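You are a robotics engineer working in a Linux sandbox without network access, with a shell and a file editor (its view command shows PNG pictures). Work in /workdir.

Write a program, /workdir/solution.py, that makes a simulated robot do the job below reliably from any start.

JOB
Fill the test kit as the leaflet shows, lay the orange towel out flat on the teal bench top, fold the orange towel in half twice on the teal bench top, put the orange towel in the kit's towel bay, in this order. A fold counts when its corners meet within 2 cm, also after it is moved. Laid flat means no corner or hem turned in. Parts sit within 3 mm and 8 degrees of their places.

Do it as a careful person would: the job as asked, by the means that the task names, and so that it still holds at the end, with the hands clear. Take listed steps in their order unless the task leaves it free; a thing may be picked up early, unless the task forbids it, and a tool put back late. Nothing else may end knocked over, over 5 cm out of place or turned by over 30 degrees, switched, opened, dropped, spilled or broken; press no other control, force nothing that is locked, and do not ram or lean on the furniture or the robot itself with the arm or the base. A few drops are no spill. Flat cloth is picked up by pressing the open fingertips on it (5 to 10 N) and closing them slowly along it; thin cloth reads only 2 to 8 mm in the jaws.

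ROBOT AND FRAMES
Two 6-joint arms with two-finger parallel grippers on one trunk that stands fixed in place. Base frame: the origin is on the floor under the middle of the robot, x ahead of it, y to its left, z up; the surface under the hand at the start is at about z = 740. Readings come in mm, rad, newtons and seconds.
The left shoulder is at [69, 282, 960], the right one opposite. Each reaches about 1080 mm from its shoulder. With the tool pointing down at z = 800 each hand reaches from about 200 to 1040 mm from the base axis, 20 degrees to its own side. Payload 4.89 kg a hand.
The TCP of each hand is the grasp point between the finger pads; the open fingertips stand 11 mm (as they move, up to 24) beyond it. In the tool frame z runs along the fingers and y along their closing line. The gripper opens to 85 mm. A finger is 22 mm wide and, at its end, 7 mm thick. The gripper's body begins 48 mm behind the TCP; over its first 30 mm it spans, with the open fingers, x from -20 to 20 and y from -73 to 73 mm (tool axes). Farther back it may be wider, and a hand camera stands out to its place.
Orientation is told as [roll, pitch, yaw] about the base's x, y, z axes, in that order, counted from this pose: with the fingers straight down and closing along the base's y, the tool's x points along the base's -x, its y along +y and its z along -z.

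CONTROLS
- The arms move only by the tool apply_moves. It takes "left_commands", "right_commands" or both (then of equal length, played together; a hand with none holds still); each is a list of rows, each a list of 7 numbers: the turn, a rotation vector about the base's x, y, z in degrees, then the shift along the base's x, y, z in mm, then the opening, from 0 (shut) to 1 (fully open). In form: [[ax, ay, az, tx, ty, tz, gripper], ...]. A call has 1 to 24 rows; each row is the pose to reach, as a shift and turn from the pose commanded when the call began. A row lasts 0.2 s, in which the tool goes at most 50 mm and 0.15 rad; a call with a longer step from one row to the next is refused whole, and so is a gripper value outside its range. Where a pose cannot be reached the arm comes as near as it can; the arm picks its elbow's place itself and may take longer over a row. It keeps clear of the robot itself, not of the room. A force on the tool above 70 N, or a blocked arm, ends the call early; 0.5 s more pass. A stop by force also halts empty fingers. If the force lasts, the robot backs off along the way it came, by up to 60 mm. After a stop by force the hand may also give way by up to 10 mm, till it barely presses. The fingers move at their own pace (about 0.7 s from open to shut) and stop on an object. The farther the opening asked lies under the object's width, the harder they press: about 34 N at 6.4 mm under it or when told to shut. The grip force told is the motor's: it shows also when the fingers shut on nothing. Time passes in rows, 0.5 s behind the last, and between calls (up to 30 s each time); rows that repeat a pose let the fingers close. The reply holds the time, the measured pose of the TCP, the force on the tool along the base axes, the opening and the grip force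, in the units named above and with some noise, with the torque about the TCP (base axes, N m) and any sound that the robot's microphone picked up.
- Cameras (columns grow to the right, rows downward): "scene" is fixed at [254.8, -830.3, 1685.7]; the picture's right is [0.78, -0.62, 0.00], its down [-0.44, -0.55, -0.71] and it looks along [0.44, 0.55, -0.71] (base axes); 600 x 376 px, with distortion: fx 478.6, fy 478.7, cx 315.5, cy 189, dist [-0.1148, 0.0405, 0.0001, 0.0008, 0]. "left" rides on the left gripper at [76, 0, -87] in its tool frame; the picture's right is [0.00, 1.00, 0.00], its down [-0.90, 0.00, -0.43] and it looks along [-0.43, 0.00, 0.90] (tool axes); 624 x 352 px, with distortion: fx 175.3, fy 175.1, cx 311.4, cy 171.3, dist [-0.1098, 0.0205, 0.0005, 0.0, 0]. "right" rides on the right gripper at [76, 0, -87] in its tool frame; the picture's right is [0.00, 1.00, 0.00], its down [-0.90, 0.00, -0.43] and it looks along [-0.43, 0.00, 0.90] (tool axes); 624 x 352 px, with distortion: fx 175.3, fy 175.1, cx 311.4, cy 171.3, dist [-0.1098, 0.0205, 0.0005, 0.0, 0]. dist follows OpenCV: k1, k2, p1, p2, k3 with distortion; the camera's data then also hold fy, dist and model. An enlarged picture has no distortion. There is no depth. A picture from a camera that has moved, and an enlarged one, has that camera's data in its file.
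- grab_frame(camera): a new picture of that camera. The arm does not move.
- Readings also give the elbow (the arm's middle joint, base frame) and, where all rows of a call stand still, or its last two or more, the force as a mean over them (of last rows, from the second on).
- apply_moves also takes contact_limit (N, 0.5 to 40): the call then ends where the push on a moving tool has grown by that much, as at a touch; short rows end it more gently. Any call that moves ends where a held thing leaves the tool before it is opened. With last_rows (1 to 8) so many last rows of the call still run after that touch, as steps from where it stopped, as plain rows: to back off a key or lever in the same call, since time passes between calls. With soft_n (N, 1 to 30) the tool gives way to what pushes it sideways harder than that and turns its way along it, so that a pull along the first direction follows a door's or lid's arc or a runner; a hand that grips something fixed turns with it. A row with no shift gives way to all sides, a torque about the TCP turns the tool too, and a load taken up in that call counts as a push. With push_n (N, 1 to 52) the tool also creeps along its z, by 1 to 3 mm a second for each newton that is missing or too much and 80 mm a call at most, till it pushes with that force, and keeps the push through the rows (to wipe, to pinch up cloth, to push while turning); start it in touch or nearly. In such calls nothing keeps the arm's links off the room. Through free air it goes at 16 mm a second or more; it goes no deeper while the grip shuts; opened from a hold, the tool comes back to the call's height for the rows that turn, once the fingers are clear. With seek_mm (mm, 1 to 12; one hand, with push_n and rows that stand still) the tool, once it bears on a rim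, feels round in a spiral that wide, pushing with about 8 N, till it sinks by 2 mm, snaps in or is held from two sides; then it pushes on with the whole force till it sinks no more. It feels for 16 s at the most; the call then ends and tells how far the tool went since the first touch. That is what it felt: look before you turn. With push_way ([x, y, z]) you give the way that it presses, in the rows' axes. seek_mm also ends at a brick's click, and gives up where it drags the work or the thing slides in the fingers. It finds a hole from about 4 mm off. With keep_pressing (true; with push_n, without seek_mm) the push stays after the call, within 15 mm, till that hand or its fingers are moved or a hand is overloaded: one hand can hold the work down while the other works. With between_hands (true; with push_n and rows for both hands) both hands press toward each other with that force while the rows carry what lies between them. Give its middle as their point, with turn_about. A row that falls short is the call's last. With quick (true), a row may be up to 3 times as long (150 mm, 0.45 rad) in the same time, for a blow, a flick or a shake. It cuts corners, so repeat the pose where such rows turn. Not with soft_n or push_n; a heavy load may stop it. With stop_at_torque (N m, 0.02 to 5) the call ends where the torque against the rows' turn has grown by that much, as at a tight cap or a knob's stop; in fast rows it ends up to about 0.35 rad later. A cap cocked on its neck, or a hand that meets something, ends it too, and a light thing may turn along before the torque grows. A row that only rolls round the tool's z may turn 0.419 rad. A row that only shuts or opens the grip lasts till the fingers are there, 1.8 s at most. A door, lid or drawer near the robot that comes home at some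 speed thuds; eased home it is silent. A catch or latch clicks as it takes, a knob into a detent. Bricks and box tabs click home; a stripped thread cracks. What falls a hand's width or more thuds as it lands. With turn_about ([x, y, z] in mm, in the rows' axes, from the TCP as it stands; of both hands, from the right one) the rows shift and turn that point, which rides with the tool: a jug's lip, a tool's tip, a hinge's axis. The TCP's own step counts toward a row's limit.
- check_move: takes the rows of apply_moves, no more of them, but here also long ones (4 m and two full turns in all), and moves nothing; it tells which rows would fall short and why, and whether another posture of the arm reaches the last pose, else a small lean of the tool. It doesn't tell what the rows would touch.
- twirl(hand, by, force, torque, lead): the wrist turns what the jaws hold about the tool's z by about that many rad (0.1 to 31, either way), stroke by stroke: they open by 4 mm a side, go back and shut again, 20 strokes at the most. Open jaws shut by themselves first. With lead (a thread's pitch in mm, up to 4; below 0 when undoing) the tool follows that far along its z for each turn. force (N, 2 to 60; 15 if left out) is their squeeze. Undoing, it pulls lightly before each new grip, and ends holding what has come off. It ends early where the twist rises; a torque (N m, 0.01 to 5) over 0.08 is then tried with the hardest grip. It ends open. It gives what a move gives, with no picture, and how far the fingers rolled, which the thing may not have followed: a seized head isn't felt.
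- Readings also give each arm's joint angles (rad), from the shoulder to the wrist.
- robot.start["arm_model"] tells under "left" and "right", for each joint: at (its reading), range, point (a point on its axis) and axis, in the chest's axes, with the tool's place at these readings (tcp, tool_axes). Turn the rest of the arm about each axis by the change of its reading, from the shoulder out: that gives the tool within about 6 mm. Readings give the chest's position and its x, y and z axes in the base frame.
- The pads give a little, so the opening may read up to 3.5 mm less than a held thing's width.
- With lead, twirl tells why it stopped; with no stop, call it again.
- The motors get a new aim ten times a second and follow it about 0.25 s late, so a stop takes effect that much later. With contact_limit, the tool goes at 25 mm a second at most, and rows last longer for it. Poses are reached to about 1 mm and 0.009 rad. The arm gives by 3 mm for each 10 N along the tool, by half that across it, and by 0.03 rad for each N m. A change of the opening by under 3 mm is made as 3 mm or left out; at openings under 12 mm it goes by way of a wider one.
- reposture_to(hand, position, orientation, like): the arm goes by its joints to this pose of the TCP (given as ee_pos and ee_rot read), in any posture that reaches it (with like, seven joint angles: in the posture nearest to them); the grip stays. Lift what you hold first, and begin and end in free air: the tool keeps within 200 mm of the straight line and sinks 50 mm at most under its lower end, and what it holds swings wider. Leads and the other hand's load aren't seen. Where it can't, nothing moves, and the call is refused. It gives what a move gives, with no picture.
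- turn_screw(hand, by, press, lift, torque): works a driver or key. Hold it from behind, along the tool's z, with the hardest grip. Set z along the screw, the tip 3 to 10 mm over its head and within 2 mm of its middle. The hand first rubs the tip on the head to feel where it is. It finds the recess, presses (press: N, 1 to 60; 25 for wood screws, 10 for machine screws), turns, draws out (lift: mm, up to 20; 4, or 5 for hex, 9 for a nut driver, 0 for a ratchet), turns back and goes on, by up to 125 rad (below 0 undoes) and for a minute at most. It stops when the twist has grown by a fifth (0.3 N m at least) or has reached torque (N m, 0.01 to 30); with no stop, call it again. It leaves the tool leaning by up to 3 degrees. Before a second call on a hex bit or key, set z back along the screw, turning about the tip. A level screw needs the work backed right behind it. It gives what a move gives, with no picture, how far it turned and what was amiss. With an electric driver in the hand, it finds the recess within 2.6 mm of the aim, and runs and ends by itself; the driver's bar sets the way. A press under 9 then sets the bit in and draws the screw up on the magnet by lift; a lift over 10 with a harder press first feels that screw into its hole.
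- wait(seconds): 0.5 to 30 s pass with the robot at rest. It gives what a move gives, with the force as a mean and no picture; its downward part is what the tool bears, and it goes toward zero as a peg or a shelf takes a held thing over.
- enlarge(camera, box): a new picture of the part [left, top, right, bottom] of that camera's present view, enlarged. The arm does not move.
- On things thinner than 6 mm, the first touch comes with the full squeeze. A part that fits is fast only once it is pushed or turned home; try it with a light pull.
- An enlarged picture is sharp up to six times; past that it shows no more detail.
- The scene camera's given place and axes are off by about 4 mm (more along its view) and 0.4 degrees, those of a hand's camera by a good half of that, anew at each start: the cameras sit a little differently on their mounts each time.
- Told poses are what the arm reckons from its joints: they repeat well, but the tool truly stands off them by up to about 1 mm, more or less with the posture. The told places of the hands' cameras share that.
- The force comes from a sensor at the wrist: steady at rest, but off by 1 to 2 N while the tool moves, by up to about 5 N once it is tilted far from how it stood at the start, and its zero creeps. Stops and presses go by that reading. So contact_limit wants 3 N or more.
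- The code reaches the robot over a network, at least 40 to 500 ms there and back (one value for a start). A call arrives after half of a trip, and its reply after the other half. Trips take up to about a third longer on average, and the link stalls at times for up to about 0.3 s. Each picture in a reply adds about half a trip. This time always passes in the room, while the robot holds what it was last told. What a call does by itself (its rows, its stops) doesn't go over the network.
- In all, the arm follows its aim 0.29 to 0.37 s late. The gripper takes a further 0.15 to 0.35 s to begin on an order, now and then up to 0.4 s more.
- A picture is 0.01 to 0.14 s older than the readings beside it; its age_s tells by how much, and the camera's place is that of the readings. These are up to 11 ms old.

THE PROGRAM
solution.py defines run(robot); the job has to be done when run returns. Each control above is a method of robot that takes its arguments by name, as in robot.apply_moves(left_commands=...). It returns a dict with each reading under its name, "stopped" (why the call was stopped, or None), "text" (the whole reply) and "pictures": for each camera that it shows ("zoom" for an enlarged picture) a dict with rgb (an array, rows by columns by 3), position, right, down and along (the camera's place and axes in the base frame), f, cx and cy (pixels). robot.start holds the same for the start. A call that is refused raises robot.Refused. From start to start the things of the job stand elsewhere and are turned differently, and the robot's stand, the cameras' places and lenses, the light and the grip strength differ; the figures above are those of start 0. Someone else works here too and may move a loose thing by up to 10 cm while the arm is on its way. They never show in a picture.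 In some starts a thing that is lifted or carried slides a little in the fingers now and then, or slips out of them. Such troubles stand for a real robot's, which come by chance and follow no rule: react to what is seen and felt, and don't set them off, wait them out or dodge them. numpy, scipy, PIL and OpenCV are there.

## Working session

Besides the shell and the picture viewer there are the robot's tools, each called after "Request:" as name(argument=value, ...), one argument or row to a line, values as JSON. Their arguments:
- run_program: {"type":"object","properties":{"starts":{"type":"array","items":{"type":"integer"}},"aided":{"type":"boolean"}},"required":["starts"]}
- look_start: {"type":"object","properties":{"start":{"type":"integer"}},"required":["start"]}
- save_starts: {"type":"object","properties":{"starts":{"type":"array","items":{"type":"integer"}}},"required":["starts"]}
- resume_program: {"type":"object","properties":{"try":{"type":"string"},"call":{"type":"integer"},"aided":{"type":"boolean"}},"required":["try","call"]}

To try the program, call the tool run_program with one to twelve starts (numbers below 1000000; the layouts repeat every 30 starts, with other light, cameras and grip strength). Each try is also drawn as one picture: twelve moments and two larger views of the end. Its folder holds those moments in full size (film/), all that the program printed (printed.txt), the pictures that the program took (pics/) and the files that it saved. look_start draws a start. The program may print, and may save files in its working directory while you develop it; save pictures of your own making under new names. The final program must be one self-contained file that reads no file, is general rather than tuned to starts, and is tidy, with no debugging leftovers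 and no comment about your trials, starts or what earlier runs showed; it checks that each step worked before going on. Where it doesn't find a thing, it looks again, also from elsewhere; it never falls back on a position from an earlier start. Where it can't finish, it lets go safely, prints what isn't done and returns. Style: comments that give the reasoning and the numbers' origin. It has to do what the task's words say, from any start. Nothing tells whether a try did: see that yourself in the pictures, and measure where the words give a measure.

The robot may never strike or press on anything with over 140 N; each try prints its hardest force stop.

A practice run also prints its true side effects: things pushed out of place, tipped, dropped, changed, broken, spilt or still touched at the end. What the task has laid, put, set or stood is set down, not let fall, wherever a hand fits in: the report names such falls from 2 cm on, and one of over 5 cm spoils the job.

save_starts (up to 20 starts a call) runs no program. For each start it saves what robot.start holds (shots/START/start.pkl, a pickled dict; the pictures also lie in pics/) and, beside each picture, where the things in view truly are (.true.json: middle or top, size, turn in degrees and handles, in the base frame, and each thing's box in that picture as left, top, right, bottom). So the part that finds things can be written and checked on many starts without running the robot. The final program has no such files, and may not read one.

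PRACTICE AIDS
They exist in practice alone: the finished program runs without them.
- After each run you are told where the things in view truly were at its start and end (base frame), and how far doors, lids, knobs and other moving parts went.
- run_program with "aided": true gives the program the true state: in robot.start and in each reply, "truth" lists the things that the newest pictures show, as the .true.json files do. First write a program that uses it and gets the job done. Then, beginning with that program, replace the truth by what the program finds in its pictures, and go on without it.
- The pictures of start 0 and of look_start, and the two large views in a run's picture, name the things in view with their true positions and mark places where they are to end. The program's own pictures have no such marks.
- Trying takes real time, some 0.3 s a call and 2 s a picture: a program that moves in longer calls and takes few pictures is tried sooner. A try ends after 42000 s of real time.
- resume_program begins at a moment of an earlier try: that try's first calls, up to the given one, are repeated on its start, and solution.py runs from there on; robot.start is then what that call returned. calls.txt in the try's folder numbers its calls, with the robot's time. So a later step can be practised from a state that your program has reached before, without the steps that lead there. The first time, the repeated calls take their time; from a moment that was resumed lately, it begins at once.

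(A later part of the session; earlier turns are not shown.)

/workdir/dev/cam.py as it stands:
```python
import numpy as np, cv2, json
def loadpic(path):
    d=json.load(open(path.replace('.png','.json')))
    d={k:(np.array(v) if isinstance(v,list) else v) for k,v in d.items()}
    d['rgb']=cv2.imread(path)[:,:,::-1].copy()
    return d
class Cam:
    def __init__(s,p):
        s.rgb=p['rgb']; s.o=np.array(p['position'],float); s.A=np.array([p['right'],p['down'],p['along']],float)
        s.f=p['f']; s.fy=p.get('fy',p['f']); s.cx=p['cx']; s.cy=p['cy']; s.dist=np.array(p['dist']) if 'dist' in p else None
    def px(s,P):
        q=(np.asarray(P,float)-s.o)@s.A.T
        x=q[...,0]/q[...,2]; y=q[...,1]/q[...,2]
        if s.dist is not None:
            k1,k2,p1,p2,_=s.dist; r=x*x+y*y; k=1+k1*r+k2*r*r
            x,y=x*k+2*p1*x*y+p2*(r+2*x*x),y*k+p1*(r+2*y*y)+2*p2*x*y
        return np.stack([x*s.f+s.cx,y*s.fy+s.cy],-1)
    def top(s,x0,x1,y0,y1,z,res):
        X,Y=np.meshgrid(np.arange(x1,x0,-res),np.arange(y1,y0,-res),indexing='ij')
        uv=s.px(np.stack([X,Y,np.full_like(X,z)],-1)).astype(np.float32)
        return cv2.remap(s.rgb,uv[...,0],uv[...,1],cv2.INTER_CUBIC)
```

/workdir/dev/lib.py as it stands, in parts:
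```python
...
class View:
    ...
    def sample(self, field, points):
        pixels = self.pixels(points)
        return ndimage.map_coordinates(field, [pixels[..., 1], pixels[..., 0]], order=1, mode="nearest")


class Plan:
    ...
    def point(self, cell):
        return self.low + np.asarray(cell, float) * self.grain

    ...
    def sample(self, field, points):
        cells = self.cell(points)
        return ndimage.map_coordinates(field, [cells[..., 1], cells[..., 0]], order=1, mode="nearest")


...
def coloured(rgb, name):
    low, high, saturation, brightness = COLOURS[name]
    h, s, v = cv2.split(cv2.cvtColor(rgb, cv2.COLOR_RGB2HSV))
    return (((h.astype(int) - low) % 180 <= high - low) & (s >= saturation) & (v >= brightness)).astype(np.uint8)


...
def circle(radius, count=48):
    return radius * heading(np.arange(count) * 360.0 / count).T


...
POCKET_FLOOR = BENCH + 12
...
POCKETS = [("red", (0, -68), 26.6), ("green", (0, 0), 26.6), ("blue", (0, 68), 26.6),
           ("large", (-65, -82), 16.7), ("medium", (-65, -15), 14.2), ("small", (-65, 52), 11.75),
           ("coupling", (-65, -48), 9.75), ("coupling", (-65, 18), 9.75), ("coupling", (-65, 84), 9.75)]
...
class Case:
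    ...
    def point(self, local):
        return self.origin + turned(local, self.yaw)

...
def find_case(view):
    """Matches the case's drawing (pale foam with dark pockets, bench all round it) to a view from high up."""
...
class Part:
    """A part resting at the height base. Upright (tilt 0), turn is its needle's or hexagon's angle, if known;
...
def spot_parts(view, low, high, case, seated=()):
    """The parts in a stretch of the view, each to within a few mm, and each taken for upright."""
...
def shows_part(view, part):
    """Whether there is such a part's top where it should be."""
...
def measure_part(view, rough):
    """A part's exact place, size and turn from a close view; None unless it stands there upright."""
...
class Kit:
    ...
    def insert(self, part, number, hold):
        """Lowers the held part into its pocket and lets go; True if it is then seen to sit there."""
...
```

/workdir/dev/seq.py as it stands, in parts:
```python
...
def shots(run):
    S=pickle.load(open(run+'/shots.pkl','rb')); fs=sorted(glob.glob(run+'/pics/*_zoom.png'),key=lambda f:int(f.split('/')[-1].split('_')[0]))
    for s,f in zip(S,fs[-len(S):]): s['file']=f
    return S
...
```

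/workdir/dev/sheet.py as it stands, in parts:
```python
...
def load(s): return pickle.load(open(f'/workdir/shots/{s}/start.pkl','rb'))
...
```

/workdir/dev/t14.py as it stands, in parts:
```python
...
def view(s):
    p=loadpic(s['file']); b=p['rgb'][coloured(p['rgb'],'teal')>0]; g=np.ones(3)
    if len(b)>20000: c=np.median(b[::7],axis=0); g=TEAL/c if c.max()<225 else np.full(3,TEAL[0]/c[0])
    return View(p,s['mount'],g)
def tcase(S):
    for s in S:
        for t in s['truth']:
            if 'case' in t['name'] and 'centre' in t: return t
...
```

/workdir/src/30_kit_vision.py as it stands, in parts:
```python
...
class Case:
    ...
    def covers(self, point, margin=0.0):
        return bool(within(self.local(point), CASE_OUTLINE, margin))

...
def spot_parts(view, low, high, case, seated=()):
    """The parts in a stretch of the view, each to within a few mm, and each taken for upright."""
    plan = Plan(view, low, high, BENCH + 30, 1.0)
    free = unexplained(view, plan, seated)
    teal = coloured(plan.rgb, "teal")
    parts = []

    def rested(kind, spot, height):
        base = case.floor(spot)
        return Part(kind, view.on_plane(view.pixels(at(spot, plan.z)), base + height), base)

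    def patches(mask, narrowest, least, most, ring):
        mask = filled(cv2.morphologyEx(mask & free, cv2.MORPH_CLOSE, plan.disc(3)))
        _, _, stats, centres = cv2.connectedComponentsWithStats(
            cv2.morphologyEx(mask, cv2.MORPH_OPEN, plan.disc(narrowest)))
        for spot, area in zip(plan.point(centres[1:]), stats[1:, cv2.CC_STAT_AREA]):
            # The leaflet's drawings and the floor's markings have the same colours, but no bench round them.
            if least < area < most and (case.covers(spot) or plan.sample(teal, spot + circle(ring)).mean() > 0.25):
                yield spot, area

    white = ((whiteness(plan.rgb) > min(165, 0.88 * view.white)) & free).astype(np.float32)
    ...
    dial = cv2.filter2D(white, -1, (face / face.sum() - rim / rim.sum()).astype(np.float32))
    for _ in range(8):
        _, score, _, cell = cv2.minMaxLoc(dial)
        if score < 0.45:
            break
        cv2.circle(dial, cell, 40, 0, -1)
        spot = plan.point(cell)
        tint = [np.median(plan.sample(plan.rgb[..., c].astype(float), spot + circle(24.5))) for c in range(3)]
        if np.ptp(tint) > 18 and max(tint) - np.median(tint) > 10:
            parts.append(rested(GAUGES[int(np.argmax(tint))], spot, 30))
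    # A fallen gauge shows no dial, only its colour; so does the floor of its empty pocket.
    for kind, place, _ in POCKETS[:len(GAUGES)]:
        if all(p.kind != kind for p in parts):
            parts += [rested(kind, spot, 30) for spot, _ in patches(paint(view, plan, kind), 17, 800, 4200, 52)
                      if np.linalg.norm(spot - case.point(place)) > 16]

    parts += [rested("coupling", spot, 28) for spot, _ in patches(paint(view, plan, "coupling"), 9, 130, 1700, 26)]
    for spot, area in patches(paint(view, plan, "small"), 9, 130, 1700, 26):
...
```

```bash
cd /workdir && cat dev/harness.py dev/x8.py dev/t14.py dev/mock.py dev/mock2.py dev/build.py dev/pk.py
```

```text
import time, pickle, traceback
T0=time.time()
LOG=open('log.txt','w')
np.set_printoptions(suppress=True,linewidth=200)
def log(*a): print(*a,file=LOG,flush=True)
NAMES=['blue test gauge', 'green test gauge', 'large test adapter', 'medium test adapter', 'red test gauge', 'small test adapter']
TABLE=np.array([[[508,44],[410,-153],[685,-119],[533,-139],[662,-26],[653,70]],[[652,85],[481,-119],[436,-20],[457,152],[544,-23],[346,92]],[[578,-77],[658,-162],[432,-47],[532,9],[707,-72],[604,123]],[[688,-179],[569,-178],[795,-163],[470,-295],[601,-274],[809,-110]],[[656,-119],[528,-83],[665,-196],[377,-83],[543,32],[368,-9]],[[538,10],[493,103],[639,-78],[649,118],[685,30],[793,110]],[[443,20],[623,-169],[527,-170],[568,85],[363,-100],[368,0]],[[627,0],[728,89],[414,-106],[604,115],[489,105],[430,124]],[[482,67],[659,-4],[665,105],[805,-203],[677,-151],[826,-16]],[[586,-121],[571,12],[497,-10],[500,-74],[691,-105],[705,8]],[[739,-122],[754,15],[570,-164],[523,-85],[649,-86],[582,-103]],[[337,-27],[566,-119],[515,-247],[331,-148],[481,24],[571,-254]],[[579,-103],[646,-204],[612,-289],[562,-300],[555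,-189],[697,-76]],[[505,-143],[393,-1],[409,-241],[460,-4],[665,-7],[465,-61]],[[617,-20],[806,-93],[529,-43],[538,-102],[723,-100],[653,92]],[[536,-30],[625,-132],[766,-149],[547,-272],[540,-194],[592,-256]],[[645,37],[547,-166],[770,-78],[472,-148],[534,26],[637,-92]],[[618,-99],[466,-49],[625,121],[667,24],[719,-109],[697,-37]],[[388,-112],[548,-173],[657,47],[621,-192],[659,-105],[561,-33]],[[650,-148],[760,-87],[395,-49],[513,-36],[642,13],[597,88]],[[741,-88],[602,37],[566,123],[511,-113],[580,-116],[441,-38]],[[493,3],[611,-31],[644,68],[708,-136],[784,40],[655,164]],[[451,51],[622,42],[581,139],[506,113],[417,-82],[546,-117]],[[717,43],[793,-233],[457,-136],[661,-104],[745,-140],[594,27]],[[478,-119],[703,-165],[335,-246],[360,-94],[634,53],[571,-114]],[[516,-34],[421,14],[669,67],[554,-136],[625,-67],[692,-116]],[[490,-236],[629,-215],[602,-49],[480,-32],[695,-2],[752,-232]],[[399,-154],[717,-213],[403,-291],[681,-104],[638,-20],[640,-180]],[[605,-159],[671,-67],[706,30],[495,-55],[712,-158],[566,59]],[[550,-109],[702,-125],[548,-26],[818,-73],[769,-219],[518,-220]]])
def layout(robot):
    seen={t['name']:t['centre'][:2] for t in robot.start.get('truth',[]) if t['name'] in NAMES}
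    return int(np.argmax(sum((np.linalg.norm(TABLE[:,NAMES.index(n)]-p,axis=1)<6)*1 for n,p in seen.items())+np.zeros(30)))
def brief(x):
    if isinstance(x,np.ndarray): return x.round(1).tolist() if x.size<13 else '[..]'
    if isinstance(x,(float,np.floating)): return round(float(x),2)
    if isinstance(x,dict): return {k:brief(v) for k,v in x.items()}
    if isinstance(x,(list,tuple)): return [brief(v) for v in x]
    if type(x).__name__=='Hold': return brief(x.places),round(x.turn),brief(x.twists),x.openings
    if isinstance(x,Part): return (x.kind,brief(x.place),x.turn)
    if x is None or isinstance(x,(int,str,bool,np.bool_,np.integer)): return x
    return type(x).__name__
class Spy:
    def __init__(s,r):
        s.r=r; s.start=r.start; s.n=0; s.truth=r.start.get('truth',[]); s.shots=[]; s.eyes=None; s.tag=''; s.t=0
    def __getattr__(s,k):
        f=getattr(s.r,k)
        def g(**a):
            s.n+=1; return f(**a)
        return g
    def towel(s):
        t=[t for t in s.truth if t['name']=='orange towel']
        return np.array(t[0]['own_corners'],float) if t else None
    def enlarge(s,**k):
        r=s.r.enlarge(**k); s.n+=1; s.truth=r.get('truth',[])
        t=[t for t in s.truth if t['name']=='orange towel']
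        s.shots.append(dict(n=s.n,hand=k['camera'],tag=s.tag,truth=s.truth,mount=s.eyes.mount[k['camera']],t=s.t))
        pickle.dump(s.shots,open('shots.pkl','wb'))
        log(f"  #{s.n} pic{len(s.shots)-1} {k['camera']}",*([np.array(t[0]['own_corners']).astype(int).tolist(),'open',t[0]['lies_open'],'top',t[0]['top_z']] if t else []))
        return r
    def apply_moves(s,**k):
        r=s.r.apply_moves(**k); s.n+=1; s.t=r['t']
        hs=[h for h in HANDS if h+'_commands' in k]
        odd=[l for l in r['text'].splitlines() if any(w in l.lower() for w in ('short','sound','reach','slid','slip'))]
        log(f"  #{s.n} t{r['t']} r{time.time()-T0:.0f} n{len(k[hs[0]+'_commands'])}",*[f"{a}={b}" for a,b in k.items() if 'commands' not in a],
            *[f"{h[0].upper()}{r[h+'_ee_pos']} F{r[h+'_force']} w{r[h+'_grip_width']}" for h in hs],(r['stopped'] or '')[:110],' '.join(odd)[:200])
        return r
SPY=None
def watch(cls,*names):
    for n in names:
        def make(n,f):
            def g(self,*a,**k):
                log(n,*[brief(x) for x in a],brief(k) or ''); old=SPY.tag; SPY.tag=n
                r=f(self,*a,**k); SPY.tag=old
                if r is not None: log(n,'->',brief(r))
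                return r
            setattr(cls,n,g)
        make(n,getattr(cls,n))
def rig(robot):
    global SPY
    SPY=Spy(robot); arms,eyes=Arms(SPY),Eyes(SPY); SPY.eyes=eyes
    return SPY,arms,eyes
def run(robot):
    global TOUCH,PRESS,LEAN,WIPE,FOLD_PINCH,GRASP,RELEASE
    spy,arms,eyes=rig(robot); L=layout(robot); v=L%12
    watch(Towel,'observe','spread','drag','pinch','set_down','wipe_corner','first_fold','second_fold','gather','stow')
    watch(Kit,'calibrate','survey','approach','take','aim_at_pocket','insert','is_seated')
    def peek(self,tag):
        if SPY.tag!='stow': return
        old=spy.tag; spy.tag='peek '+tag; eyes.look('right',[162,40,462,250]); spy.tag=old
    Towel.peek=peek
    TOUCH=(18,0,22); PRESS=6; LEAN,WIPE=0,40; FOLD_PINCH=[50.,70.][v%2]
    GS=[(34,-7,4),(53,-7,3),(53,5,0),(24,-10,8),(72,5,0),(34,-7,8)]; RS=[(0,0,1),(-25,8,0),(25,0,0)]
    log('variant',v,'fold',FOLD_PINCH)
    def see():
        sh=T.observe(); q=Quad(sh)
        log('share',round(sh.share,3),'sides',q.lengths.round(),'blunt',q.blunt.round(1),'ragged',round(float(q.ragged),1),'front',round(T.front))
        return sh,q
    def gap():
        C=spy.towel(); return round(float(max(np.linalg.norm(a-b) for a in C for b in C)))
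    hist=[]
    try:
        arms.move(left=(np.array([480,470,1080.]),facing(),None))
        kit=Kit(arms,eyes)
        try: kit.fill()
        except Unfinished as e: print('KIT',e)
        T=Towel(arms,eyes,kit); best=0; idle=0; n=0; wipes=0; folds=0; tries=0
        while True:
            sh,q=see(); hist.append(round(float(sh.share),2))
            if folds==2 and q.measures(150,150,9): break
            if spy.t>640 or n==7: print(v,'gave up',*hist); return
            if folds==1 and q.measures(300,150,7) and tries<3:
                folds+=T.second_fold(q,[70.,76.,62.][tries]); tries+=1; hist.append('F2'); continue
            folds=tries=0
            if sh.share>0.92 and q.measures(300,300,3) and q.blunt.max()<(5 if wipes<2 else 7):
                folds+=T.first_fold(q); hist.append('F1'); best=0
            elif sh.share>0.91 and q.measures(300,300,9) and 5<=q.blunt.max()<16 and wipes<2:
                wipes+=1; hist.append('W')
                for k in np.flatnonzero(q.blunt>=5): T.wipe_corner(q,k)
            else:
                idle=0 if sh.share>best+0.03 else idle+1; best=max(best,sh.share)
                T.improve(sh,min(idle,3)); n+=1; wipes=0
        print(v,*hist,'gap',gap())
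        for t in range(3):
            GRASP=GS[(v+t*(1+v//6))%6]; RELEASE=RS[(v//6+v//2+t)%3]; log('trial',t,GRASP,RELEASE)
            last=t==2 or spy.t>600
            ok=T.stow(q) if last else T.stow(q,T.lane()[0]+(20,90))
            sh,q=see(); spy.tag='close'; eyes.look('right',[237,40,387,150])
            print(GRASP,RELEASE,ok,q.lengths.round().astype(int).tolist(),gap())
            if last or gap()>30 or not q.measures(150,150,35): break
    except Exception: log(traceback.format_exc()); print('ERR',*hist)
import sys,glob,time; sys.path.insert(0,'/workdir/dev')
from seq import *
def view(s):
    p=loadpic(s['file']); b=p['rgb'][coloured(p['rgb'],'teal')>0]; g=np.ones(3)
    if len(b)>20000: c=np.median(b[::7],axis=0); g=TEAL/c if c.max()<225 else np.full(3,TEAL[0]/c[0])
    return View(p,s['mount'],g)
def tcase(S):
    for s in S:
        for t in s['truth']:
            if 'case' in t['name'] and 'centre' in t: return t
def truecase(S):
    t=tcase(S); return Case(np.array(t['centre'][:2])+(-71.5,0),0)
if __name__=='__main__':
    bad=0;n=0
    for run in sorted(glob.glob('runs/01[78]_start*')):
        S=shots(run); case=truecase(S); s=S[3]; v=view(s)
        P=[p for p in spot_parts(v,v.place[:2]-(220,480),v.place[:2]+(320,480),case)]
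        T=[t for t in s['truth'] if t['name'].split()[-1] in('gauge','adapter','coupling')]
        miss=[t['name'] for t in T if not any(np.linalg.norm(p.place-t['centre'][:2])<8 and t['name'].replace('test ','').split()[0] in alike(p.kind) for p in P)]
        false=[(p.kind,p.place.round(),p.base) for p in P if not any(np.linalg.norm(p.place-t['centre'][:2])<8 for t in T)]
        if miss or false or len(P)!=9: print(run,len(T),len(P),miss,false)
    for run,p in (('017_start30',17),('013_start13',20),('018_start46',24),('018_start51',4),('018_start51',6)):
        S=shots('runs/'+run); v=view(S[p]); print(run,[(q.kind,*q.place.round().astype(int).tolist(),q.base) for q in spot_parts(v,v.place[:2]-(220,480),v.place[:2]+(320,480),truecase(S))])
    for run,p,kind,xy in (('013_start13',21,'medium',(405,-91)),('013_start20',18,'large',(579,40)),('018_start46',25,'coupling',(622,-194)),('018_start46',26,'coupling',(622,-194)),('017_start30',17,'blue',(557,-58))):
        S=shots('runs/'+run); v=view(S[p]); t=time.time(); q=examine_part(v,Part(kind,xy),[]); print(run,q and (q.kind,q.place.round(),q.turn,q.tilt),round(time.time()-t,1),[(t['centre'],t['yaw'],t['tilt']) for t in S[p]['truth'] if t.get('tilt',0)>20 and 'test' in t['name']])
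"""kinematic mock: python3 dev/mock.py  (runs solution.py in /tmp/mock)"""
import os,sys,runpy,numpy as np,cv2,pickle
from scipy.spatial.transform import Rotation as R
D=np.diag([-1.,1,-1])
class Refused(Exception): pass
class Mock:
    Refused=Refused
    def __init__(s,states,start=3):
        s.start=pickle.load(open(f'/workdir/shots/{start}/start.pkl','rb')); s.t=0; s.states=states; s.k=0
        s.p={h:np.array(s.start[h+'_ee_pos'],float) for h in('left','right')}; s.a={h:D.copy() for h in s.p}; s.w={h:85. for h in s.p}; s.held=False
    def rep(s,st=None):
        r={'t':round(s.t,1),'stopped':st,'text':''}
        for h in s.p:
            r[h+'_ee_pos']=s.p[h].round(1).tolist(); r[h+'_ee_rot']=R.from_matrix(s.a[h]@D.T).as_euler('xyz').tolist(); r[h+'_force']=[0,0,0]; r[h+'_torque']=[0,0,0]
            r[h+'_grip_width']=max(s.w[h],6.0); r[h+'_grip_force']=30 if s.w[h]<3 else 0
        return r
    def apply_moves(s,**k):
        st=None; n=set()
        for h in s.p:
            rows=k.get(h+'_commands')
            if rows is None: continue
            rows=np.array(rows,float); n.add(len(rows)); assert 1<=len(rows)<=24 and len(n)==1 and np.isfinite(rows).all()
            prev=np.zeros(7)
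            for r in rows:
                turn=(R.from_rotvec(r[:3],degrees=True)*R.from_rotvec(prev[:3],degrees=True).inv()).magnitude(); d=np.linalg.norm(r[3:6]-prev[3:6])
                if d>50 or turn>(0.419 if d==0 else 0.15): raise Refused(f'{h} {d} {turn}')
                prev=r
            if 'contact_limit' in k and len(rows)>8: prev=rows[5]; st='force'
            s.p[h]=s.p[h]+prev[3:6]; s.a[h]=R.from_rotvec(prev[:3],degrees=True).as_matrix()@s.a[h]; s.w[h]=prev[6]*85
            if 'push_n' in k: s.p[h][2]=764
            if s.p[h][2]<750: print('LOW',h,s.p[h])
        held=min(s.w.values())<2
        pass
        if s.held and not held: s.k=min(s.k+1,len(s.states)-1)
        s.held=held; s.t+=0.2*n.pop()+0.7
        return s.rep(st)
    def wait(s,seconds): return s.rep()
    def enlarge(s,camera,box):
        A=s.a[camera]; o=s.p[camera]+A@[76,0,-87]; ax=np.array([[0,1,0],[-.903,0,-.43],[-.43,0,.903]])@A.T
        z=624/(box[2]-box[0]); f=175.3*z; cx=(311.4-box[0])*z; cy=(171.3-box[1])*z; H=int((box[3]-box[1])*z)
        u,v=np.meshgrid(np.arange(624),np.arange(H)); rays=np.stack([(u-cx)/f,(v-cy)/f,np.ones(u.shape)],-1)@ax
        P=(o+rays*((742-o[2])/np.minimum(rays[...,2],-1e-3))[...,None])[...,:2].astype(np.float32)
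        world=np.full((1600,1400,3),120,np.uint8); world[800-710:800+470,410:1090]=(78,130,128)
        poly=np.array(s.states[s.k],float); cv2.fillPoly(world,[(poly+(0,800)).astype(np.int32)],(205,100,30))
        im=cv2.remap(world,P[...,0],P[...,1]+800,cv2.INTER_LINEAR)
        tr=[{'name':'orange towel','own_corners':np.c_[poly[[0]*4],[741]*4].tolist(),'lies_open':1,'top_z':742}]
        return {'truth':tr,'pictures':{'zoom':dict(rgb=im,position=o,right=ax[0],down=ax[1],along=ax[2],f=f,cx=cx,cy=cy)}}
STATES=[[(480,80),(700,70),(720,190),(470,200)],[(400,-120),(630,-120),(630,180),(400,180)],[(440,-120),(740,-120),(740,180),(440,180)],
        [(440,0),(740,0),(740,150),(440,150)],[(440,0),(590,0),(590,150),(440,150)],[(540,-120),(690,-120),(690,30),(540,30)],[(540,-120),(690,-120),(690,30),(540,30)],[(600,-515),(740,-515),(740,-375),(600,-375)]]
os.makedirs('/tmp/mock',exist_ok=True); os.chdir('/tmp/mock')
for start in map(int,sys.argv[1:] or [3]):
    g=runpy.run_path('/workdir/solution.py'); g=g['run'].__globals__
    def cal(self,*a,**k): self.case=g['Case']((536.5,-445),0)
    g['Kit'].calibrate=cal; g['Kit'].fill=cal; g['Kit'].locate_case=cal; g['Kit'].check=lambda s:None
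    m=Mock(STATES,start); g['run'](m); print('mock time',round(m.t),'state',m.k)
    if os.path.exists('log.txt'): os.system('grep -A14 Traceback log.txt')
"""kinematic mock: python3 dev/mock.py  (runs solution.py in /tmp/mock)"""
import os,sys,runpy,numpy as np,cv2,pickle
from scipy.spatial.transform import Rotation as R
D=np.diag([-1.,1,-1])
class Refused(Exception): pass
class Mock:
    Refused=Refused
    def __init__(s,states,start=3):
        s.start=pickle.load(open(f'/workdir/shots/{start}/start.pkl','rb')); s.t=0; s.states=states; s.k=0
        s.p={h:np.array(s.start[h+'_ee_pos'],float) for h in('left','right')}; s.a={h:D.copy() for h in s.p}; s.w={h:85. for h in s.p}; s.held=False
    def rep(s,st=None):
        r={'t':round(s.t,1),'stopped':st,'text':''}
        for h in s.p:
            r[h+'_ee_pos']=s.p[h].round(1).tolist(); r[h+'_ee_rot']=R.from_matrix(s.a[h]@D.T).as_euler('xyz').tolist(); r[h+'_force']=[0,0,0]; r[h+'_torque']=[0,0,0]
            r[h+'_grip_width']=max(s.w[h],6.0); r[h+'_grip_force']=30 if s.w[h]<3 else 0
        return r
    def apply_moves(s,**k):
        st=None; n=set()
        for h in s.p:
            rows=k.get(h+'_commands')
            if rows is None: continue
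            rows=np.array(rows,float); n.add(len(rows)); assert 1<=len(rows)<=24 and len(n)==1 and np.isfinite(rows).all()
            prev=np.zeros(7)
            for r in rows:
                turn=(R.from_rotvec(r[:3],degrees=True)*R.from_rotvec(prev[:3],degrees=True).inv()).magnitude(); d=np.linalg.norm(r[3:6]-prev[3:6])
                if d>50 or turn>(0.419 if d==0 else 0.15): raise Refused(f'{h} {d} {turn}')
                prev=r
            s.p[h]=s.p[h]+prev[3:6]; s.a[h]=R.from_rotvec(prev[:3],degrees=True).as_matrix()@s.a[h]; s.w[h]=prev[6]*85
            if 'push_n' in k: s.p[h][2]=764
            if s.p[h][2]<750: print('LOW',h,s.p[h])
        held=min(s.w.values())<2
        pass
        if (s.held and not held) or k.get('contact_limit')==3: s.k=min(s.k+1,len(s.states)-1)
        s.held=held; s.t+=0.2*n.pop()+0.7
        return s.rep(st)
    def wait(s,seconds): return s.rep()
    def enlarge(s,camera,box):
        A=s.a[camera]; o=s.p[camera]+A@[76,0,-87]; ax=np.array([[0,1,0],[-.903,0,-.43],[-.43,0,.903]])@A.T
        z=624/(box[2]-box[0]); f=175.3*z; cx=(311.4-box[0])*z; cy=(171.3-box[1])*z; H=int((box[3]-box[1])*z)
        u,v=np.meshgrid(np.arange(624),np.arange(H)); rays=np.stack([(u-cx)/f,(v-cy)/f,np.ones(u.shape)],-1)@ax
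        P=(o+rays*((742-o[2])/np.minimum(rays[...,2],-1e-3))[...,None])[...,:2].astype(np.float32)
        world=np.full((1600,1400,3),120,np.uint8); world[800-560:800+623,306:1000]=(78,130,128)
        poly=np.array(s.states[s.k],float); cv2.fillPoly(world,[(poly+(0,800)).astype(np.int32)],(205,100,30))
        im=cv2.remap(world,P[...,0],P[...,1]+800,cv2.INTER_LINEAR)
        tr=[{'name':'orange towel','own_corners':np.c_[poly[[0]*4],[741]*4].tolist(),'lies_open':1,'top_z':742}]
        return {'truth':tr,'pictures':{'zoom':dict(rgb=im,position=o,right=ax[0],down=ax[1],along=ax[2],f=f,cx=cx,cy=cy)}}
box=lambda a,b,c,d:[(a,c),(b,c),(b,d),(a,d)]
STATES=[box(345,640,-175,120),box(370,520,200,498),box(370,520,360,658),box(370,520,360,510),box(370,520,508,658),box(500,650,-370,-220)]
os.makedirs('/tmp/mock',exist_ok=True); os.chdir('/tmp/mock')
for start in map(int,sys.argv[1:] or [3]):
    g=runpy.run_path('/workdir/solution.py'); g=g['run'].__globals__
    def cal(self,*a,**k): self.case=g['Case']((536.5,-445),0)
    g['Kit'].calibrate=cal; g['Kit'].fill=cal; g['Kit'].locate_case=cal; g['Kit'].check=lambda s:None
    m=Mock(STATES,start); g['run'](m); print('mock time',round(m.t),'state',m.k)
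    if os.path.exists('log.txt'): os.system('grep -A14 Traceback log.txt')
import glob,sys
src=''.join(open(f).read() for f in sorted(glob.glob('/workdir/src/*.py')))
open('/workdir/dev/lib.py','w').write(src)
for f in sys.argv[1:]: src+='\n\n'+open(f).read()
open('/workdir/solution.py','w').write(src)
compile(src,'solution.py','exec')
import sys; sys.path.insert(0,'/workdir/dev')
from seq import *
ims=[]
for a in sys.argv[2:]:
    run,ps=a.split(':'); S=shots(run)
    for p in ps.split(','):
        im=cv2.imread(S[int(p)]['file']); cv2.putText(im,run.split('start')[-1]+' p'+p+' '+S[int(p)]['tag'],(4,16),0,0.55,(0,255,255),1); ims.append(im)
mont(ims,'/workdir/out/a.png',int(sys.argv[1]),480,320)
```

```bash
cd /workdir && cat dev/seq.py && python3 dev/t14.py 2>&1 | tail -20 && python3 dev/pk.py 3 runs/018_start51:0,1,3,4,5,6
```

```text
import sys,glob,pickle,re; sys.path.insert(0,'/workdir/dev')
from cam import loadpic; from lib import *; from mont import mont
def shots(run):
    S=pickle.load(open(run+'/shots.pkl','rb')); fs=sorted(glob.glob(run+'/pics/*_zoom.png'),key=lambda f:int(f.split('/')[-1].split('_')[0]))
    for s,f in zip(S,fs[-len(S):]): s['file']=f
    return S
def view(s):
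    p=loadpic(s['file']); b=p['rgb'][coloured(p['rgb'],'teal')>0]
    return View(p,s['mount'],TEAL/np.median(b[::7],axis=0) if len(b)>20000 else 1.0)
def corners(s):
    t=[t for t in s['truth'] if t['name']=='orange towel']; return np.array(t[0]['own_corners'],float) if t else None
def pinches(run):
    out={}; n=0
    for l in open(run+'/log.txt'):
        m=re.match(r'\s+#\d+ pic(\d+)',l)
        if m: n=int(m[1])
        m=re.match(r'pinch \(?(\{.*?\})',l)
        if m: out.setdefault(n,[]).append(eval(m[1]))
    return out
def tile(s,P=(),half=240,size=300,label=''):
    v=view(s); C=corners(s); sh=find_towel(v)
    c=(sh.outline.min(0)+sh.outline.max(0))/2 if sh else v.place[:2]
    pl=Plan(v,c-half,c+half,742,2*half/size); im=np.ascontiguousarray(pl.rgb[::-1,:,::-1])
    px=lambda p:(int(pl.cell(p)[0]),int(im.shape[0]-1-pl.cell(p)[1]))
    if C is not None:
        for k,p in enumerate(C): cv2.circle(im,px(p),2,(255,0,0),-1); cv2.putText(im,str(k),px(p),0,0.45,(255,255,255),1)
    for d in P:
        for h,p in d.items(): cv2.circle(im,px(np.array(p)),5,(0,255,255) if h=='left' else (0,255,0),1)
    cv2.putText(im,label,(2,12),0,0.4,(0,255,255),1)
    return im
if __name__=='__main__':
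    cols=int(sys.argv[1]); ims=[]
    for run in sys.argv[2:]:
        S=shots(run); P=pinches(run); row=[]
        idx=[i for i,s in enumerate(S) if s['tag']=='observe' or (i==len(S)-1 and s['tag']=='')]
        for i,j in zip(idx,idx[1:]+[len(S)]):
            row.append(tile(S[i],sum([P.get(k,[]) for k in range(i,j)],[]),label=run.split('start')[-1]+f' p{i}'))
        while len(row)%cols: row.append(np.zeros((300,300,3),np.uint8))
        ims+=row
    mont(ims,'/workdir/out/a.png',cols,300,300)
runs/017_start38 9 10 [] [('red', array([883.,  31.]), 740.0)]
runs/018_start51 9 22 [] [('green', array([ 567., -244.]), 764.0), ('red', array([ 567., -308.]), 764.0), ('blue', array([ 509., -197.]), 764.0), ('coupling', array([ 703., -127.]), 740.0), ('coupling', array([663., 337.]), 740.0), ('coupling', array([624., 347.]), 740.0), ('small', array([665., 348.]), 740.0), ('small', array([624., 358.]), 740.0)]
017_start30 [('red', 489, -401, 764.0), ('green', 490, -334, 764.0), ('blue', 558, -58, 740.0), ('coupling', 683, -179, 740.0), ('coupling', 590, -114, 740.0), ('coupling', 500, -46, 740.0), ('medium', 535, -141, 740.0), ('large', 686, -119, 740.0), ('small', 654, 71, 740.0)]
013_start13 [('red', 440, -455, 764.0), ('blue', 439, -322, 764.0), ('green', 440, -387, 764.0), ('coupling', 523, -251, 740.0), ('coupling', 605, -108, 740.0), ('coupling', 398, -64, 740.0), ('medium', 376, -473, 764.0), ('large', 406, -93, 740.0), ('small', 465, -62, 740.0)]
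018_start46 [('red', 489, -454, 764.0), ('blue', 489, -320, 764.0), ('green', 489, -386, 764.0), ('coupling', 628, -200, 740.0), ('coupling', 672, -190, 740.0), ('coupling', 507, -98, 740.0), ('medium', 423, -472, 764.0), ('medium', 424, -405, 764.0), ('small', 424, -339, 764.0)]
018_start51 [('red', 783, 40, 740.0), ('green', 611, -32, 740.0), ('red', 526, -315, 764.0), ('green', 526, -252, 764.0), ('green', 572, -252, 764.0), ('red', 572, -315, 764.0), ('coupling', 707, -134, 740.0), ('coupling', 688, -80, 740.0), ('coupling', 723, -28, 740.0), ('coupling', 646, 62, 740.0), ('coupling', 507, 126, 740.0), ('coupling', 656, 152, 740.0), ('coupling', 663, 338, 740.0), ('coupling', 579, 341, 740.0), ('medium', 708, -135, 740.0), ('small', 688, -78, 740.0), ('small', 724, -25, 740.0), ('large', 644, 67, 740.0), ('small', 501, 134, 740.0), ('small', 655, 161, 740.0), ('small', 662, 353, 740.0), ('small', 575, 356, 740.0)]
018_start51 [('green', 610, -31, 740.0), ('blue', 493, 2, 740.0), ('red', 783, 41, 740.0), ('red', 566, -327, 764.0), ('coupling', 702, -144, 740.0), ('coupling', 687, -80, 740.0), ('coupling', 722, -28, 740.0), ('coupling', 642, 58, 740.0), ('coupling', 504, 128, 740.0), ('coupling', 652, 149, 740.0), ('small', 705, -139, 740.0), ('small', 689, -73, 740.0), ('small', 726, -19, 740.0), ('large', 643, 69, 740.0), ('small', 500, 142, 740.0), ('small', 653, 163, 740.0)]
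013_start13 ('medium', array([403., -92.]), 156, 90) 0.8 [([405.0, -91.0, 751.0], -117.0, 97)]
013_start20 ('large', array([577.,  39.]), -162, 90) 0.9 [([579.0, 40.0, 753.0], 108.0, 99)]
018_start46 ('coupling', array([ 622., -204.]), 12, 90) 0.3 [([621.0, -205.0, 750.0], -75.0, 90)]
018_start46 ('coupling', array([ 621., -204.]), 18, 90) 0.3 [([621.0, -205.0, 750.0], -75.0, 90)]
017_start30 ('blue', array([560., -59.]), -30, 90) 0.3 [([557.0, -58.0, 766.0], 58.0, 90)]
```

View /workdir/out/a.png

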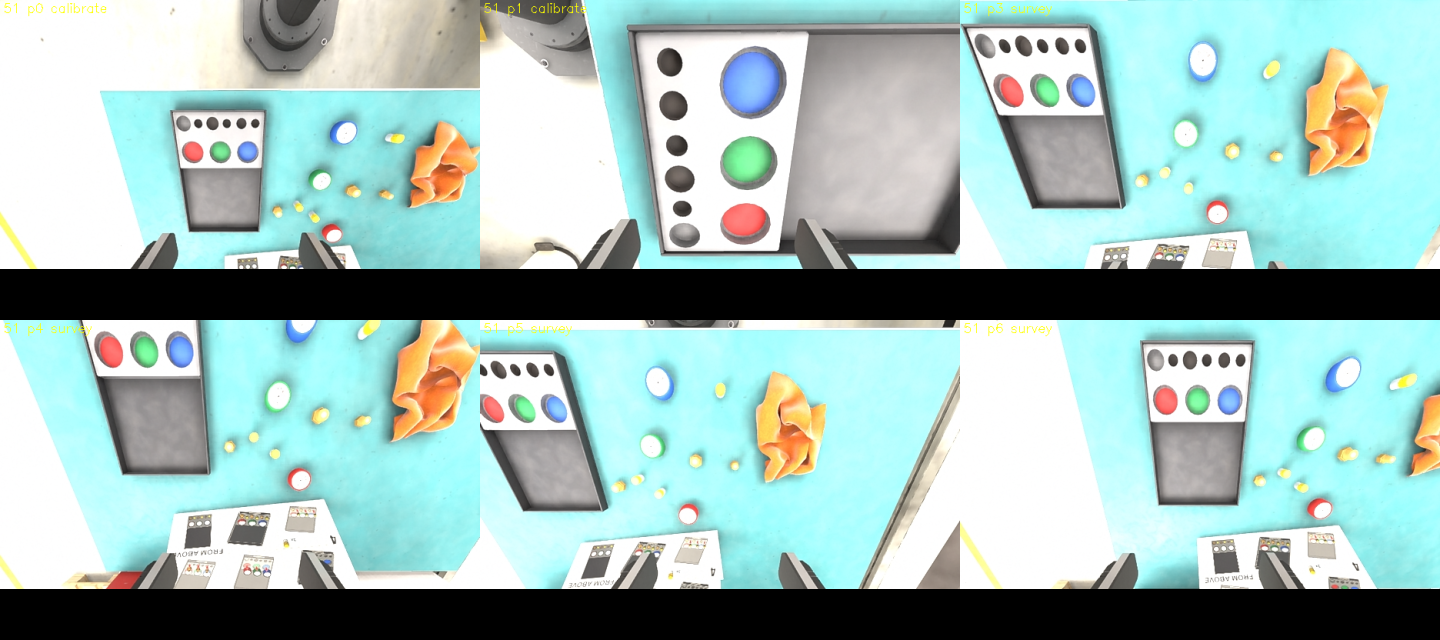

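```bash
cd /workdir && python3 - <<'E'
import re
p='src/30_kit_vision.py'; s=open(p).read()
s=s.replace('''    teal = coloured(plan.rgb, "teal")
    parts = []
''','''    teal, orange = coloured(plan.rgb, "teal"), coloured(plan.rgb, "orange")
    parts = []
''')
s=s.replace('''            # The leaflet's drawings and the floor's markings have the same colours, but no bench round them.
            if least < area < most and (case.covers(spot) or plan.sample(teal, spot + circle(ring)).mean() > 0.25):
                yield spot, area
''','''            # The leaflet's drawings and the towel's highlights have the same colours, but no bench round them.
            bench, cloth = (plan.sample(field, spot + circle(ring)).mean() for field in (teal, orange))
            if least < area < most and (case.covers(spot) or bench > 0.25 and cloth < (0.2 if view.glares else 0.6)):
                yield spot, area
''')
s=s.replace('''        if np.ptp(tint) > 18 and max(tint) - np.median(tint) > 10:
''','''        # In glare the foam between the coloured pockets is as white as a dial.
        if np.ptp(tint) > 18 and max(tint) - np.median(tint) > 10 and not (view.glares and case.covers(spot)):
''')
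open(p,'w').write(s)
E
python3 dev/build.py && python3 dev/t14.py 2>&1 | grep -E "start51|start38" 
cat > dev/t15.py <<'E'
import sys,glob,time; sys.path.insert(0,'/workdir/dev')
from t14 import *
for run in sorted(glob.glob('runs/02[12]_start*')):
    S=shots(run)
    for i,s in enumerate(S):
        if s['hand']=='right': print(run,i,s['tag'],loadpic(s['file'])['position'])
E
python3 dev/t15.py; grep -n "" runs/017_start31/log.txt | sed -n 150,215p | cut -c1-170
```

```text
runs/017_start38 9 10 [] [('red', array([883.,  31.]), 740.0)]
runs/018_start51 9 19 [] [('coupling', array([ 703., -127.]), 740.0), ('coupling', array([663., 337.]), 740.0), ('coupling', array([624., 347.]), 740.0), ('small', array([665., 348.]), 740.0), ('small', array([624., 358.]), 740.0)]
018_start51 [('red', 783, 40, 740.0), ('green', 611, -32, 740.0), ('coupling', 707, -134, 740.0), ('coupling', 688, -80, 740.0), ('coupling', 723, -28, 740.0), ('coupling', 646, 62, 740.0), ('coupling', 507, 126, 740.0), ('coupling', 656, 152, 740.0), ('coupling', 663, 338, 740.0), ('medium', 708, -135, 740.0), ('small', 688, -78, 740.0), ('small', 724, -25, 740.0), ('large', 644, 67, 740.0), ('small', 501, 134, 740.0), ('small', 655, 161, 740.0), ('small', 662, 353, 740.0)]
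018_start51 [('green', 610, -31, 740.0), ('blue', 493, 2, 740.0), ('red', 783, 41, 740.0), ('coupling', 702, -144, 740.0), ('coupling', 687, -80, 740.0), ('coupling', 722, -28, 740.0), ('coupling', 642, 58, 740.0), ('coupling', 504, 128, 740.0), ('coupling', 652, 149, 740.0), ('small', 705, -139, 740.0), ('small', 689, -73, 740.0), ('small', 726, -19, 740.0), ('large', 643, 69, 740.0), ('small', 500, 142, 740.0), ('small', 653, 163, 740.0)]
runs/021_start31 0 observe [ 436.9  -25.6 1166.8]
runs/021_start31 24 observe [ 511.6 -297.5 1165.6]
runs/022_start31 0 observe [ 436.8  -25.9 1167.1]
runs/022_start31 23 observe [ 497.  -296.8 1166.9]
150:  #86 pic23 right [[568, 239, 741], [617, 191, 745], [409, 122, 741], [445, 315, 743]] open 0.38 top 783.0
151:approach -> ('coupling', [365.8, -60.8], None)
152:take ('coupling', [365.8, -60.8], None) -54.0 
153:  #87 t130.3 r467 n3 R[364.8, -60.8, 808.5] F[0.6, 0.0, 0.0] w31.7  
154:  #88 t131.9 r471 n1 contact_limit=5 R[365.1, -60.6, 786.8] F[0.7, 0.4, 0.0] w31.7  
155:  #89 t133.7 r477 n1 R[365.0, -60.7, 786.8] F[0.3, 0.0, 0.1] w19.6  
156:take -> 47.05
157:aim_at_pocket ('coupling', [365.8, -60.8], None) 6 -54.0 47.05 
158:  #90 t136.3 r487 n9 R[390.5, -368.2, 840.5] F[0.5, 0.4, -0.1] w19.6  
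159:  #91 pic24 right [[568, 239, 741], [617, 191, 745], [409, 122, 741], [445, 315, 743]] open 0.38 top 783.0
160:aim_at_pocket -> True
161:insert ('coupling', [365.8, -60.8], None) 6 47.05 
162:  #92 t137.7 r492 n2 R[371.9, -343.0, 818.3] F[0.7, -0.5, -0.7] w19.6  
163:  #93 t139.8 r504 n6 contact_limit=4 R[372.5, -343.0, 798.6] F[0.4, 0.2, -0.3] w19.6 stopped in row 6 (right hand): the force on the tool changed by as much as was as
164:insert -> True
165:  #94 t141.2 r511 n1 R[372.5, -343.0, 798.7] F[0.8, 0.2, 0.1] w26.0  
166:  #95 t142.3 r514 n2 R[372.4, -343.1, 851.8] F[0.4, 0.1, -0.1] w26.0  
167:is_seated coupling 6 
168:  #96 pic25 right [[568, 239, 741], [617, 191, 745], [409, 122, 741], [445, 315, 743]] open 0.38 top 783.0
169:is_seated -> True
170:approach coupling 
171:  #97 t144.9 r521 n8 R[672.9, -118.0, 845.2] F[0.3, 0.4, -0.5] w31.2  
172:  #98 pic26 right [[568, 239, 741], [617, 191, 745], [409, 122, 741], [445, 315, 743]] open 0.38 top 783.0
173:approach -> ('coupling', [672.9, -119.7], None)
174:take ('coupling', [672.9, -119.7], None) -50.0 
175:  #99 t146.1 r525 n1 R[672.8, -119.5, 808.9] F[0.4, 0.1, 0.1] w31.2  
176:  #100 t147.7 r530 n1 contact_limit=5 R[672.9, -119.9, 786.8] F[0.4, -0.2, 0.0] w31.2  
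177:  #101 t149.3 r536 n1 R[672.8, -119.9, 786.8] F[0.6, -0.1, -0.3] w19.1  
178:take -> 47.05
179:aim_at_pocket ('coupling', [672.9, -119.7], None) 7 -52.0 47.05 
180:  #102 t152.0 r548 n9 R[392.3, -301.5, 839.3] F[0.3, 0.1, -0.8] w19.1  
181:  #103 pic27 right [[568, 239, 741], [617, 191, 745], [409, 122, 741], [445, 315, 743]] open 0.38 top 783.0
182:aim_at_pocket -> True
183:insert ('coupling', [672.9, -119.7], None) 7 47.05 
184:  #104 t153.4 r556 n2 R[372.8, -276.5, 817.9] F[0.5, -0.2, -0.4] w19.1  
185:  #105 t155.5 r566 n6 contact_limit=4 R[372.7, -277.2, 798.9] F[0.6, 0.1, 0.3] w19.1 stopped in row 6 (right hand): the force on the tool changed by as much as was as
186:insert -> True
187:  #106 t156.9 r573 n1 R[372.7, -277.2, 798.9] F[0.3, 0.2, -0.1] w26.0  
188:  #107 t158.1 r576 n2 R[372.4, -277.1, 851.8] F[0.2, -0.2, -0.6] w26.0  
189:is_seated coupling 7 
190:  #108 pic28 right [[568, 239, 741], [617, 191, 745], [409, 122, 741], [445, 315, 743]] open 0.38 top 783.0
191:is_seated -> True
192:approach coupling 
193:  #109 t160.8 r586 n8 R[429.3, 61.3, 844.9] F[0.6, -0.2, -0.2] w31.2  
194:  #110 pic29 right [[568, 239, 741], [617, 191, 745], [409, 122, 741], [445, 315, 743]] open 0.38 top 783.0
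195:approach -> ('coupling', [429.4, 61.1], None)
196:take ('coupling', [429.4, 61.1], None) -50.0 
197:  #111 t161.9 r590 n1 R[429.3, 61.1, 809.0] F[0.9, -0.2, -0.3] w31.2  
198:  #112 t163.6 r596 n1 contact_limit=5 R[429.2, 61.0, 786.7] F[0.4, -0.3, -0.2] w31.2  
199:  #113 t164.9 r601 n1 R[429.3, 61.0, 786.9] F[0.2, -0.1, 0.1] w19.6  
200:take -> 47.05
201:aim_at_pocket ('coupling', [429.4, 61.1], None) 8 -50.0 47.05 
202:  #114 t167.5 r612 n9 R[392.1, -235.0, 840.2] F[0.3, 0.5, -0.9] w19.6  
203:  #115 pic30 right [[568, 239, 741], [617, 191, 745], [409, 122, 741], [445, 315, 743]] open 0.38 top 783.0
204:aim_at_pocket -> True
205:insert ('coupling', [429.4, 61.1], None) 8 47.05 
206:  #116 t168.9 r620 n2 R[371.8, -210.4, 818.0] F[0.6, 0.0, -0.3] w19.6  
207:  #117 t171.0 r629 n6 contact_limit=4 R[373.1, -210.5, 798.9] F[0.3, -0.2, -0.2] w19.6 stopped in row 6 (right hand): the force on the tool changed by as much as was 
208:insert -> True
209:  #118 t172.3 r636 n1 R[373.1, -210.5, 798.9] F[0.5, 0.0, 0.1] w26.0  
210:  #119 t173.5 r640 n2 R[373.5, -210.9, 852.0] F[0.5, 0.4, -0.6] w26.0  
211:is_seated coupling 8 
212:  #120 pic31 right [[568, 239, 741], [617, 191, 745], [409, 122, 741], [445, 315, 743]] open 0.38 top 783.0
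213:is_seated -> True
214:lane (array([ 489.48867847, -108.74540031]), array([489.48867847, 261.25459969]))
215:observe 
```

```bash
cd /workdir && cat > dev/t15.py <<'E'
import sys,glob,time; sys.path.insert(0,'/workdir/dev')
from t14 import *
for run,i in (('runs/021_start31',24),('runs/022_start31',23)):
    S=shots(run); s=S[i]; v=view(s); c=find_case(v); print(run,c and (c.origin,c.yaw), tcase([s]) and (tcase([s])['centre'],tcase([s]).get('yaw')))
    if c is None: continue
    P=[Part(k,c.point(p),POCKET_FLOOR) for k,p,_ in POCKETS]
    print([bool(shows_part(v,p)) for p in P]); r,b=measure_part(v,P[0]),measure_part(v,P[2]); print(r and r.place,b and b.place,[t['centre'] for t in s['truth'] if 'gauge' in t['name']])
    print([(p.kind,p.place.round(),p.base) for p in spot_parts(v,c.origin-150,c.origin+(280,150),c,P)])
E
python3 dev/t15.py; ls runs/022_start31; cat runs/022_start31/printed.txt | head; python3 - <<'E'
import pickle
S=pickle.load(open('/workdir/runs/022_start31/shots.pkl','rb'))
for t in S[23]['truth']: print({k:v for k,v in t.items() if k not in('box',)})
E
```

```text
runs/021_start31 (array([ 437.464876 , -297.8236861]), -1.5) ([508.0, -298.0, 754.0], -90.0)
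[True, True, True, True, True, True, True, True, True]
[ 437.97595825 -365.34429475] [ 437.70395957 -230.24033597] [[437.0, -230.0, 767.0], [437.0, -297.0, 767.0], [437.0, -365.0, 767.0]]
[]
runs/022_start31 (array([ 437.8843452, -300.149352 ]), 1.5) ([508.0, -298.0, 754.0], -90.0)
[True, True, True, True, True, True, True, True, True]
[ 438.3244304  -365.05714088] [ 437.97521636 -229.76775346] [[437.0, -230.0, 767.0], [437.0, -297.0, 767.0], [437.0, -365.0, 767.0]]
[]
calls.txt
film
film.png
log.txt
pics
printed.txt
shots.pkl
solution.py
share 0.963 sides [290. 293. 298. 293.] blunt [1. 2. 1. 2.] rag 2 edge 603 over -482 ([[651, -171, 1], [356, -177, 1], [344, 118, 6], [640, 123, 1]], 'gap', 422)
share 0.491 sides [145. 298. 149. 296.] blunt [0. 3. 4. 0.] rag 3 edge 630 over -104 ([[509, 222, 3], [505, 226, 1], [506, 524, 1], [510, 515, 3]], 'gap', 302)
pushed [434. 349. 752.] ([[510, 359, 3], [506, 360, 1], [515, 639, -16], [519, 641, 0]], 'gap', 282) 84.7
share 0.484 sides [146. 286. 150. 294.] blunt [3. 0. 3. 1.] rag 5 edge 628 over 23 ([[510, 355, 3], [506, 356, 1], [515, 639, -16], [519, 641, 0]], 'gap', 286)
under [451. 610. 745.] ([[510, 355, 3], [506, 356, 1], [515, 639, -16], [519, 641, 0]], 'gap', 286) 84.7
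scooped [452. 634. 777.] ([[510, 355, 3], [506, 356, 1], [513, 650, 3], [517, 642, 6]], 'gap', 295) 49.9
held [454. 653. 762.] ([[510, 355, 3], [506, 356, 1], [514, 652, 7], [518, 644, 9]], 'gap', 297) 2.9
fold [437. 397. 814.] ([[510, 355, 3], [506, 356, 1], [497, 394, 56], [495, 387, 48]], 'gap', 67) 2.4
fold [435. 370. 771.] ([[509, 351, 3], [506, 355, 1], [497, 374, 26], [498, 366, 11]], 'gap', 35) 2.4
share 0.261 sides [151. 150. 156. 153.] blunt [3. 3. 1. 9.] rag 8 edge 629 over -118 ([[509, 351, 3], [506, 355, 1], [496, 367, 16], [499, 366, 4]], 'gap', 24)
{'name': 'blue test gauge', 'centre': [437.0, -230.0, 767.0], 'size': [52.0, 52.0, 30.0], 'yaw': -91.0, 'tilt': 0, 'foot_top_z': [752.0, 782.0]}
{'name': 'green test gauge', 'centre': [437.0, -297.0, 767.0], 'size': [52.0, 52.0, 30.0], 'yaw': -89.0, 'tilt': 0, 'foot_top_z': [752.0, 782.0]}
{'name': 'red test gauge', 'centre': [437.0, -365.0, 767.0], 'size': [52.0, 52.0, 30.0], 'yaw': -93.0, 'tilt': 0, 'foot_top_z': [752.0, 782.0]}
{'name': 'small test adapter', 'centre': [373.0, -245.0, 768.0], 'size': [22.0, 19.0, 32.0], 'yaw': 25.0, 'tilt': 0, 'foot_top_z': [752.0, 784.0]}
{'name': 'test coupling', 'centre': [373.0, -346.0, 770.0], 'size': [20.0, 20.0, 36.0], 'yaw': 129.0, 'tilt': 0, 'foot_top_z': [752.0, 788.0]}
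{'name': 'medium test adapter', 'centre': [373.0, -312.0, 768.0], 'size': [27.0, 23.0, 32.0], 'yaw': -39.0, 'tilt': 0, 'foot_top_z': [752.0, 784.0]}
{'name': 'test coupling', 'centre': [372.0, -280.0, 770.0], 'size': [20.0, 20.0, 36.0], 'yaw': 49.0, 'tilt': 0, 'foot_top_z': [752.0, 788.0]}
{'name': 'large test adapter', 'centre': [373.0, -380.0, 768.0], 'size': [32.0, 28.0, 32.0], 'yaw': -89.0, 'tilt': 0, 'foot_top_z': [752.0, 784.0]}
{'name': 'test coupling', 'centre': [373.0, -213.0, 770.0], 'size': [20.0, 20.0, 36.0], 'yaw': 89.0, 'tilt': 0, 'foot_top_z': [752.0, 788.0]}
{'name': 'orange towel', 'centre': [568.0, -297.0, 748.0], 'corners': [[494.0, -219.0, 747.0], [499.0, -371.0, 746.0], [645.0, -368.0, 745.0], [640.0, -219.0, 745.0]], 'top_z': 763.0, 'own_corners': [[494.0, -219.0, 747.0], [496.0, -223.0, 745.0], [506.0, -234.0, 758.0], [503.0, -233.0, 748.0]], 'lies_open': 0.27}
{'name': 'teal bench top', 'top': [650.0, 30.0, 740.0], 'size': [1180.0, 680.0], 'yaw': -90.0}
{'name': "kit's towel bay", 'top': [572.0, -298.0, 744.0], 'size': [206.0, 190.0], 'yaw': -90.0}
{'name': 'test kit case', 'centre': [508.0, -298.0, 754.0], 'size': [216.0, 328.0, 28.0], 'yaw': -90.0, 'tilt': 0, 'foot_top_z': [740.0, 768.0]}
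{'name': 'test kit leaflet', 'centre': [830.0, -134.0, 873.0], 'size': [420.0, 193.0, 265.0], 'yaw': -88.0, 'tilt': 0, 'foot_top_z': [740.0, 1005.0]}
```

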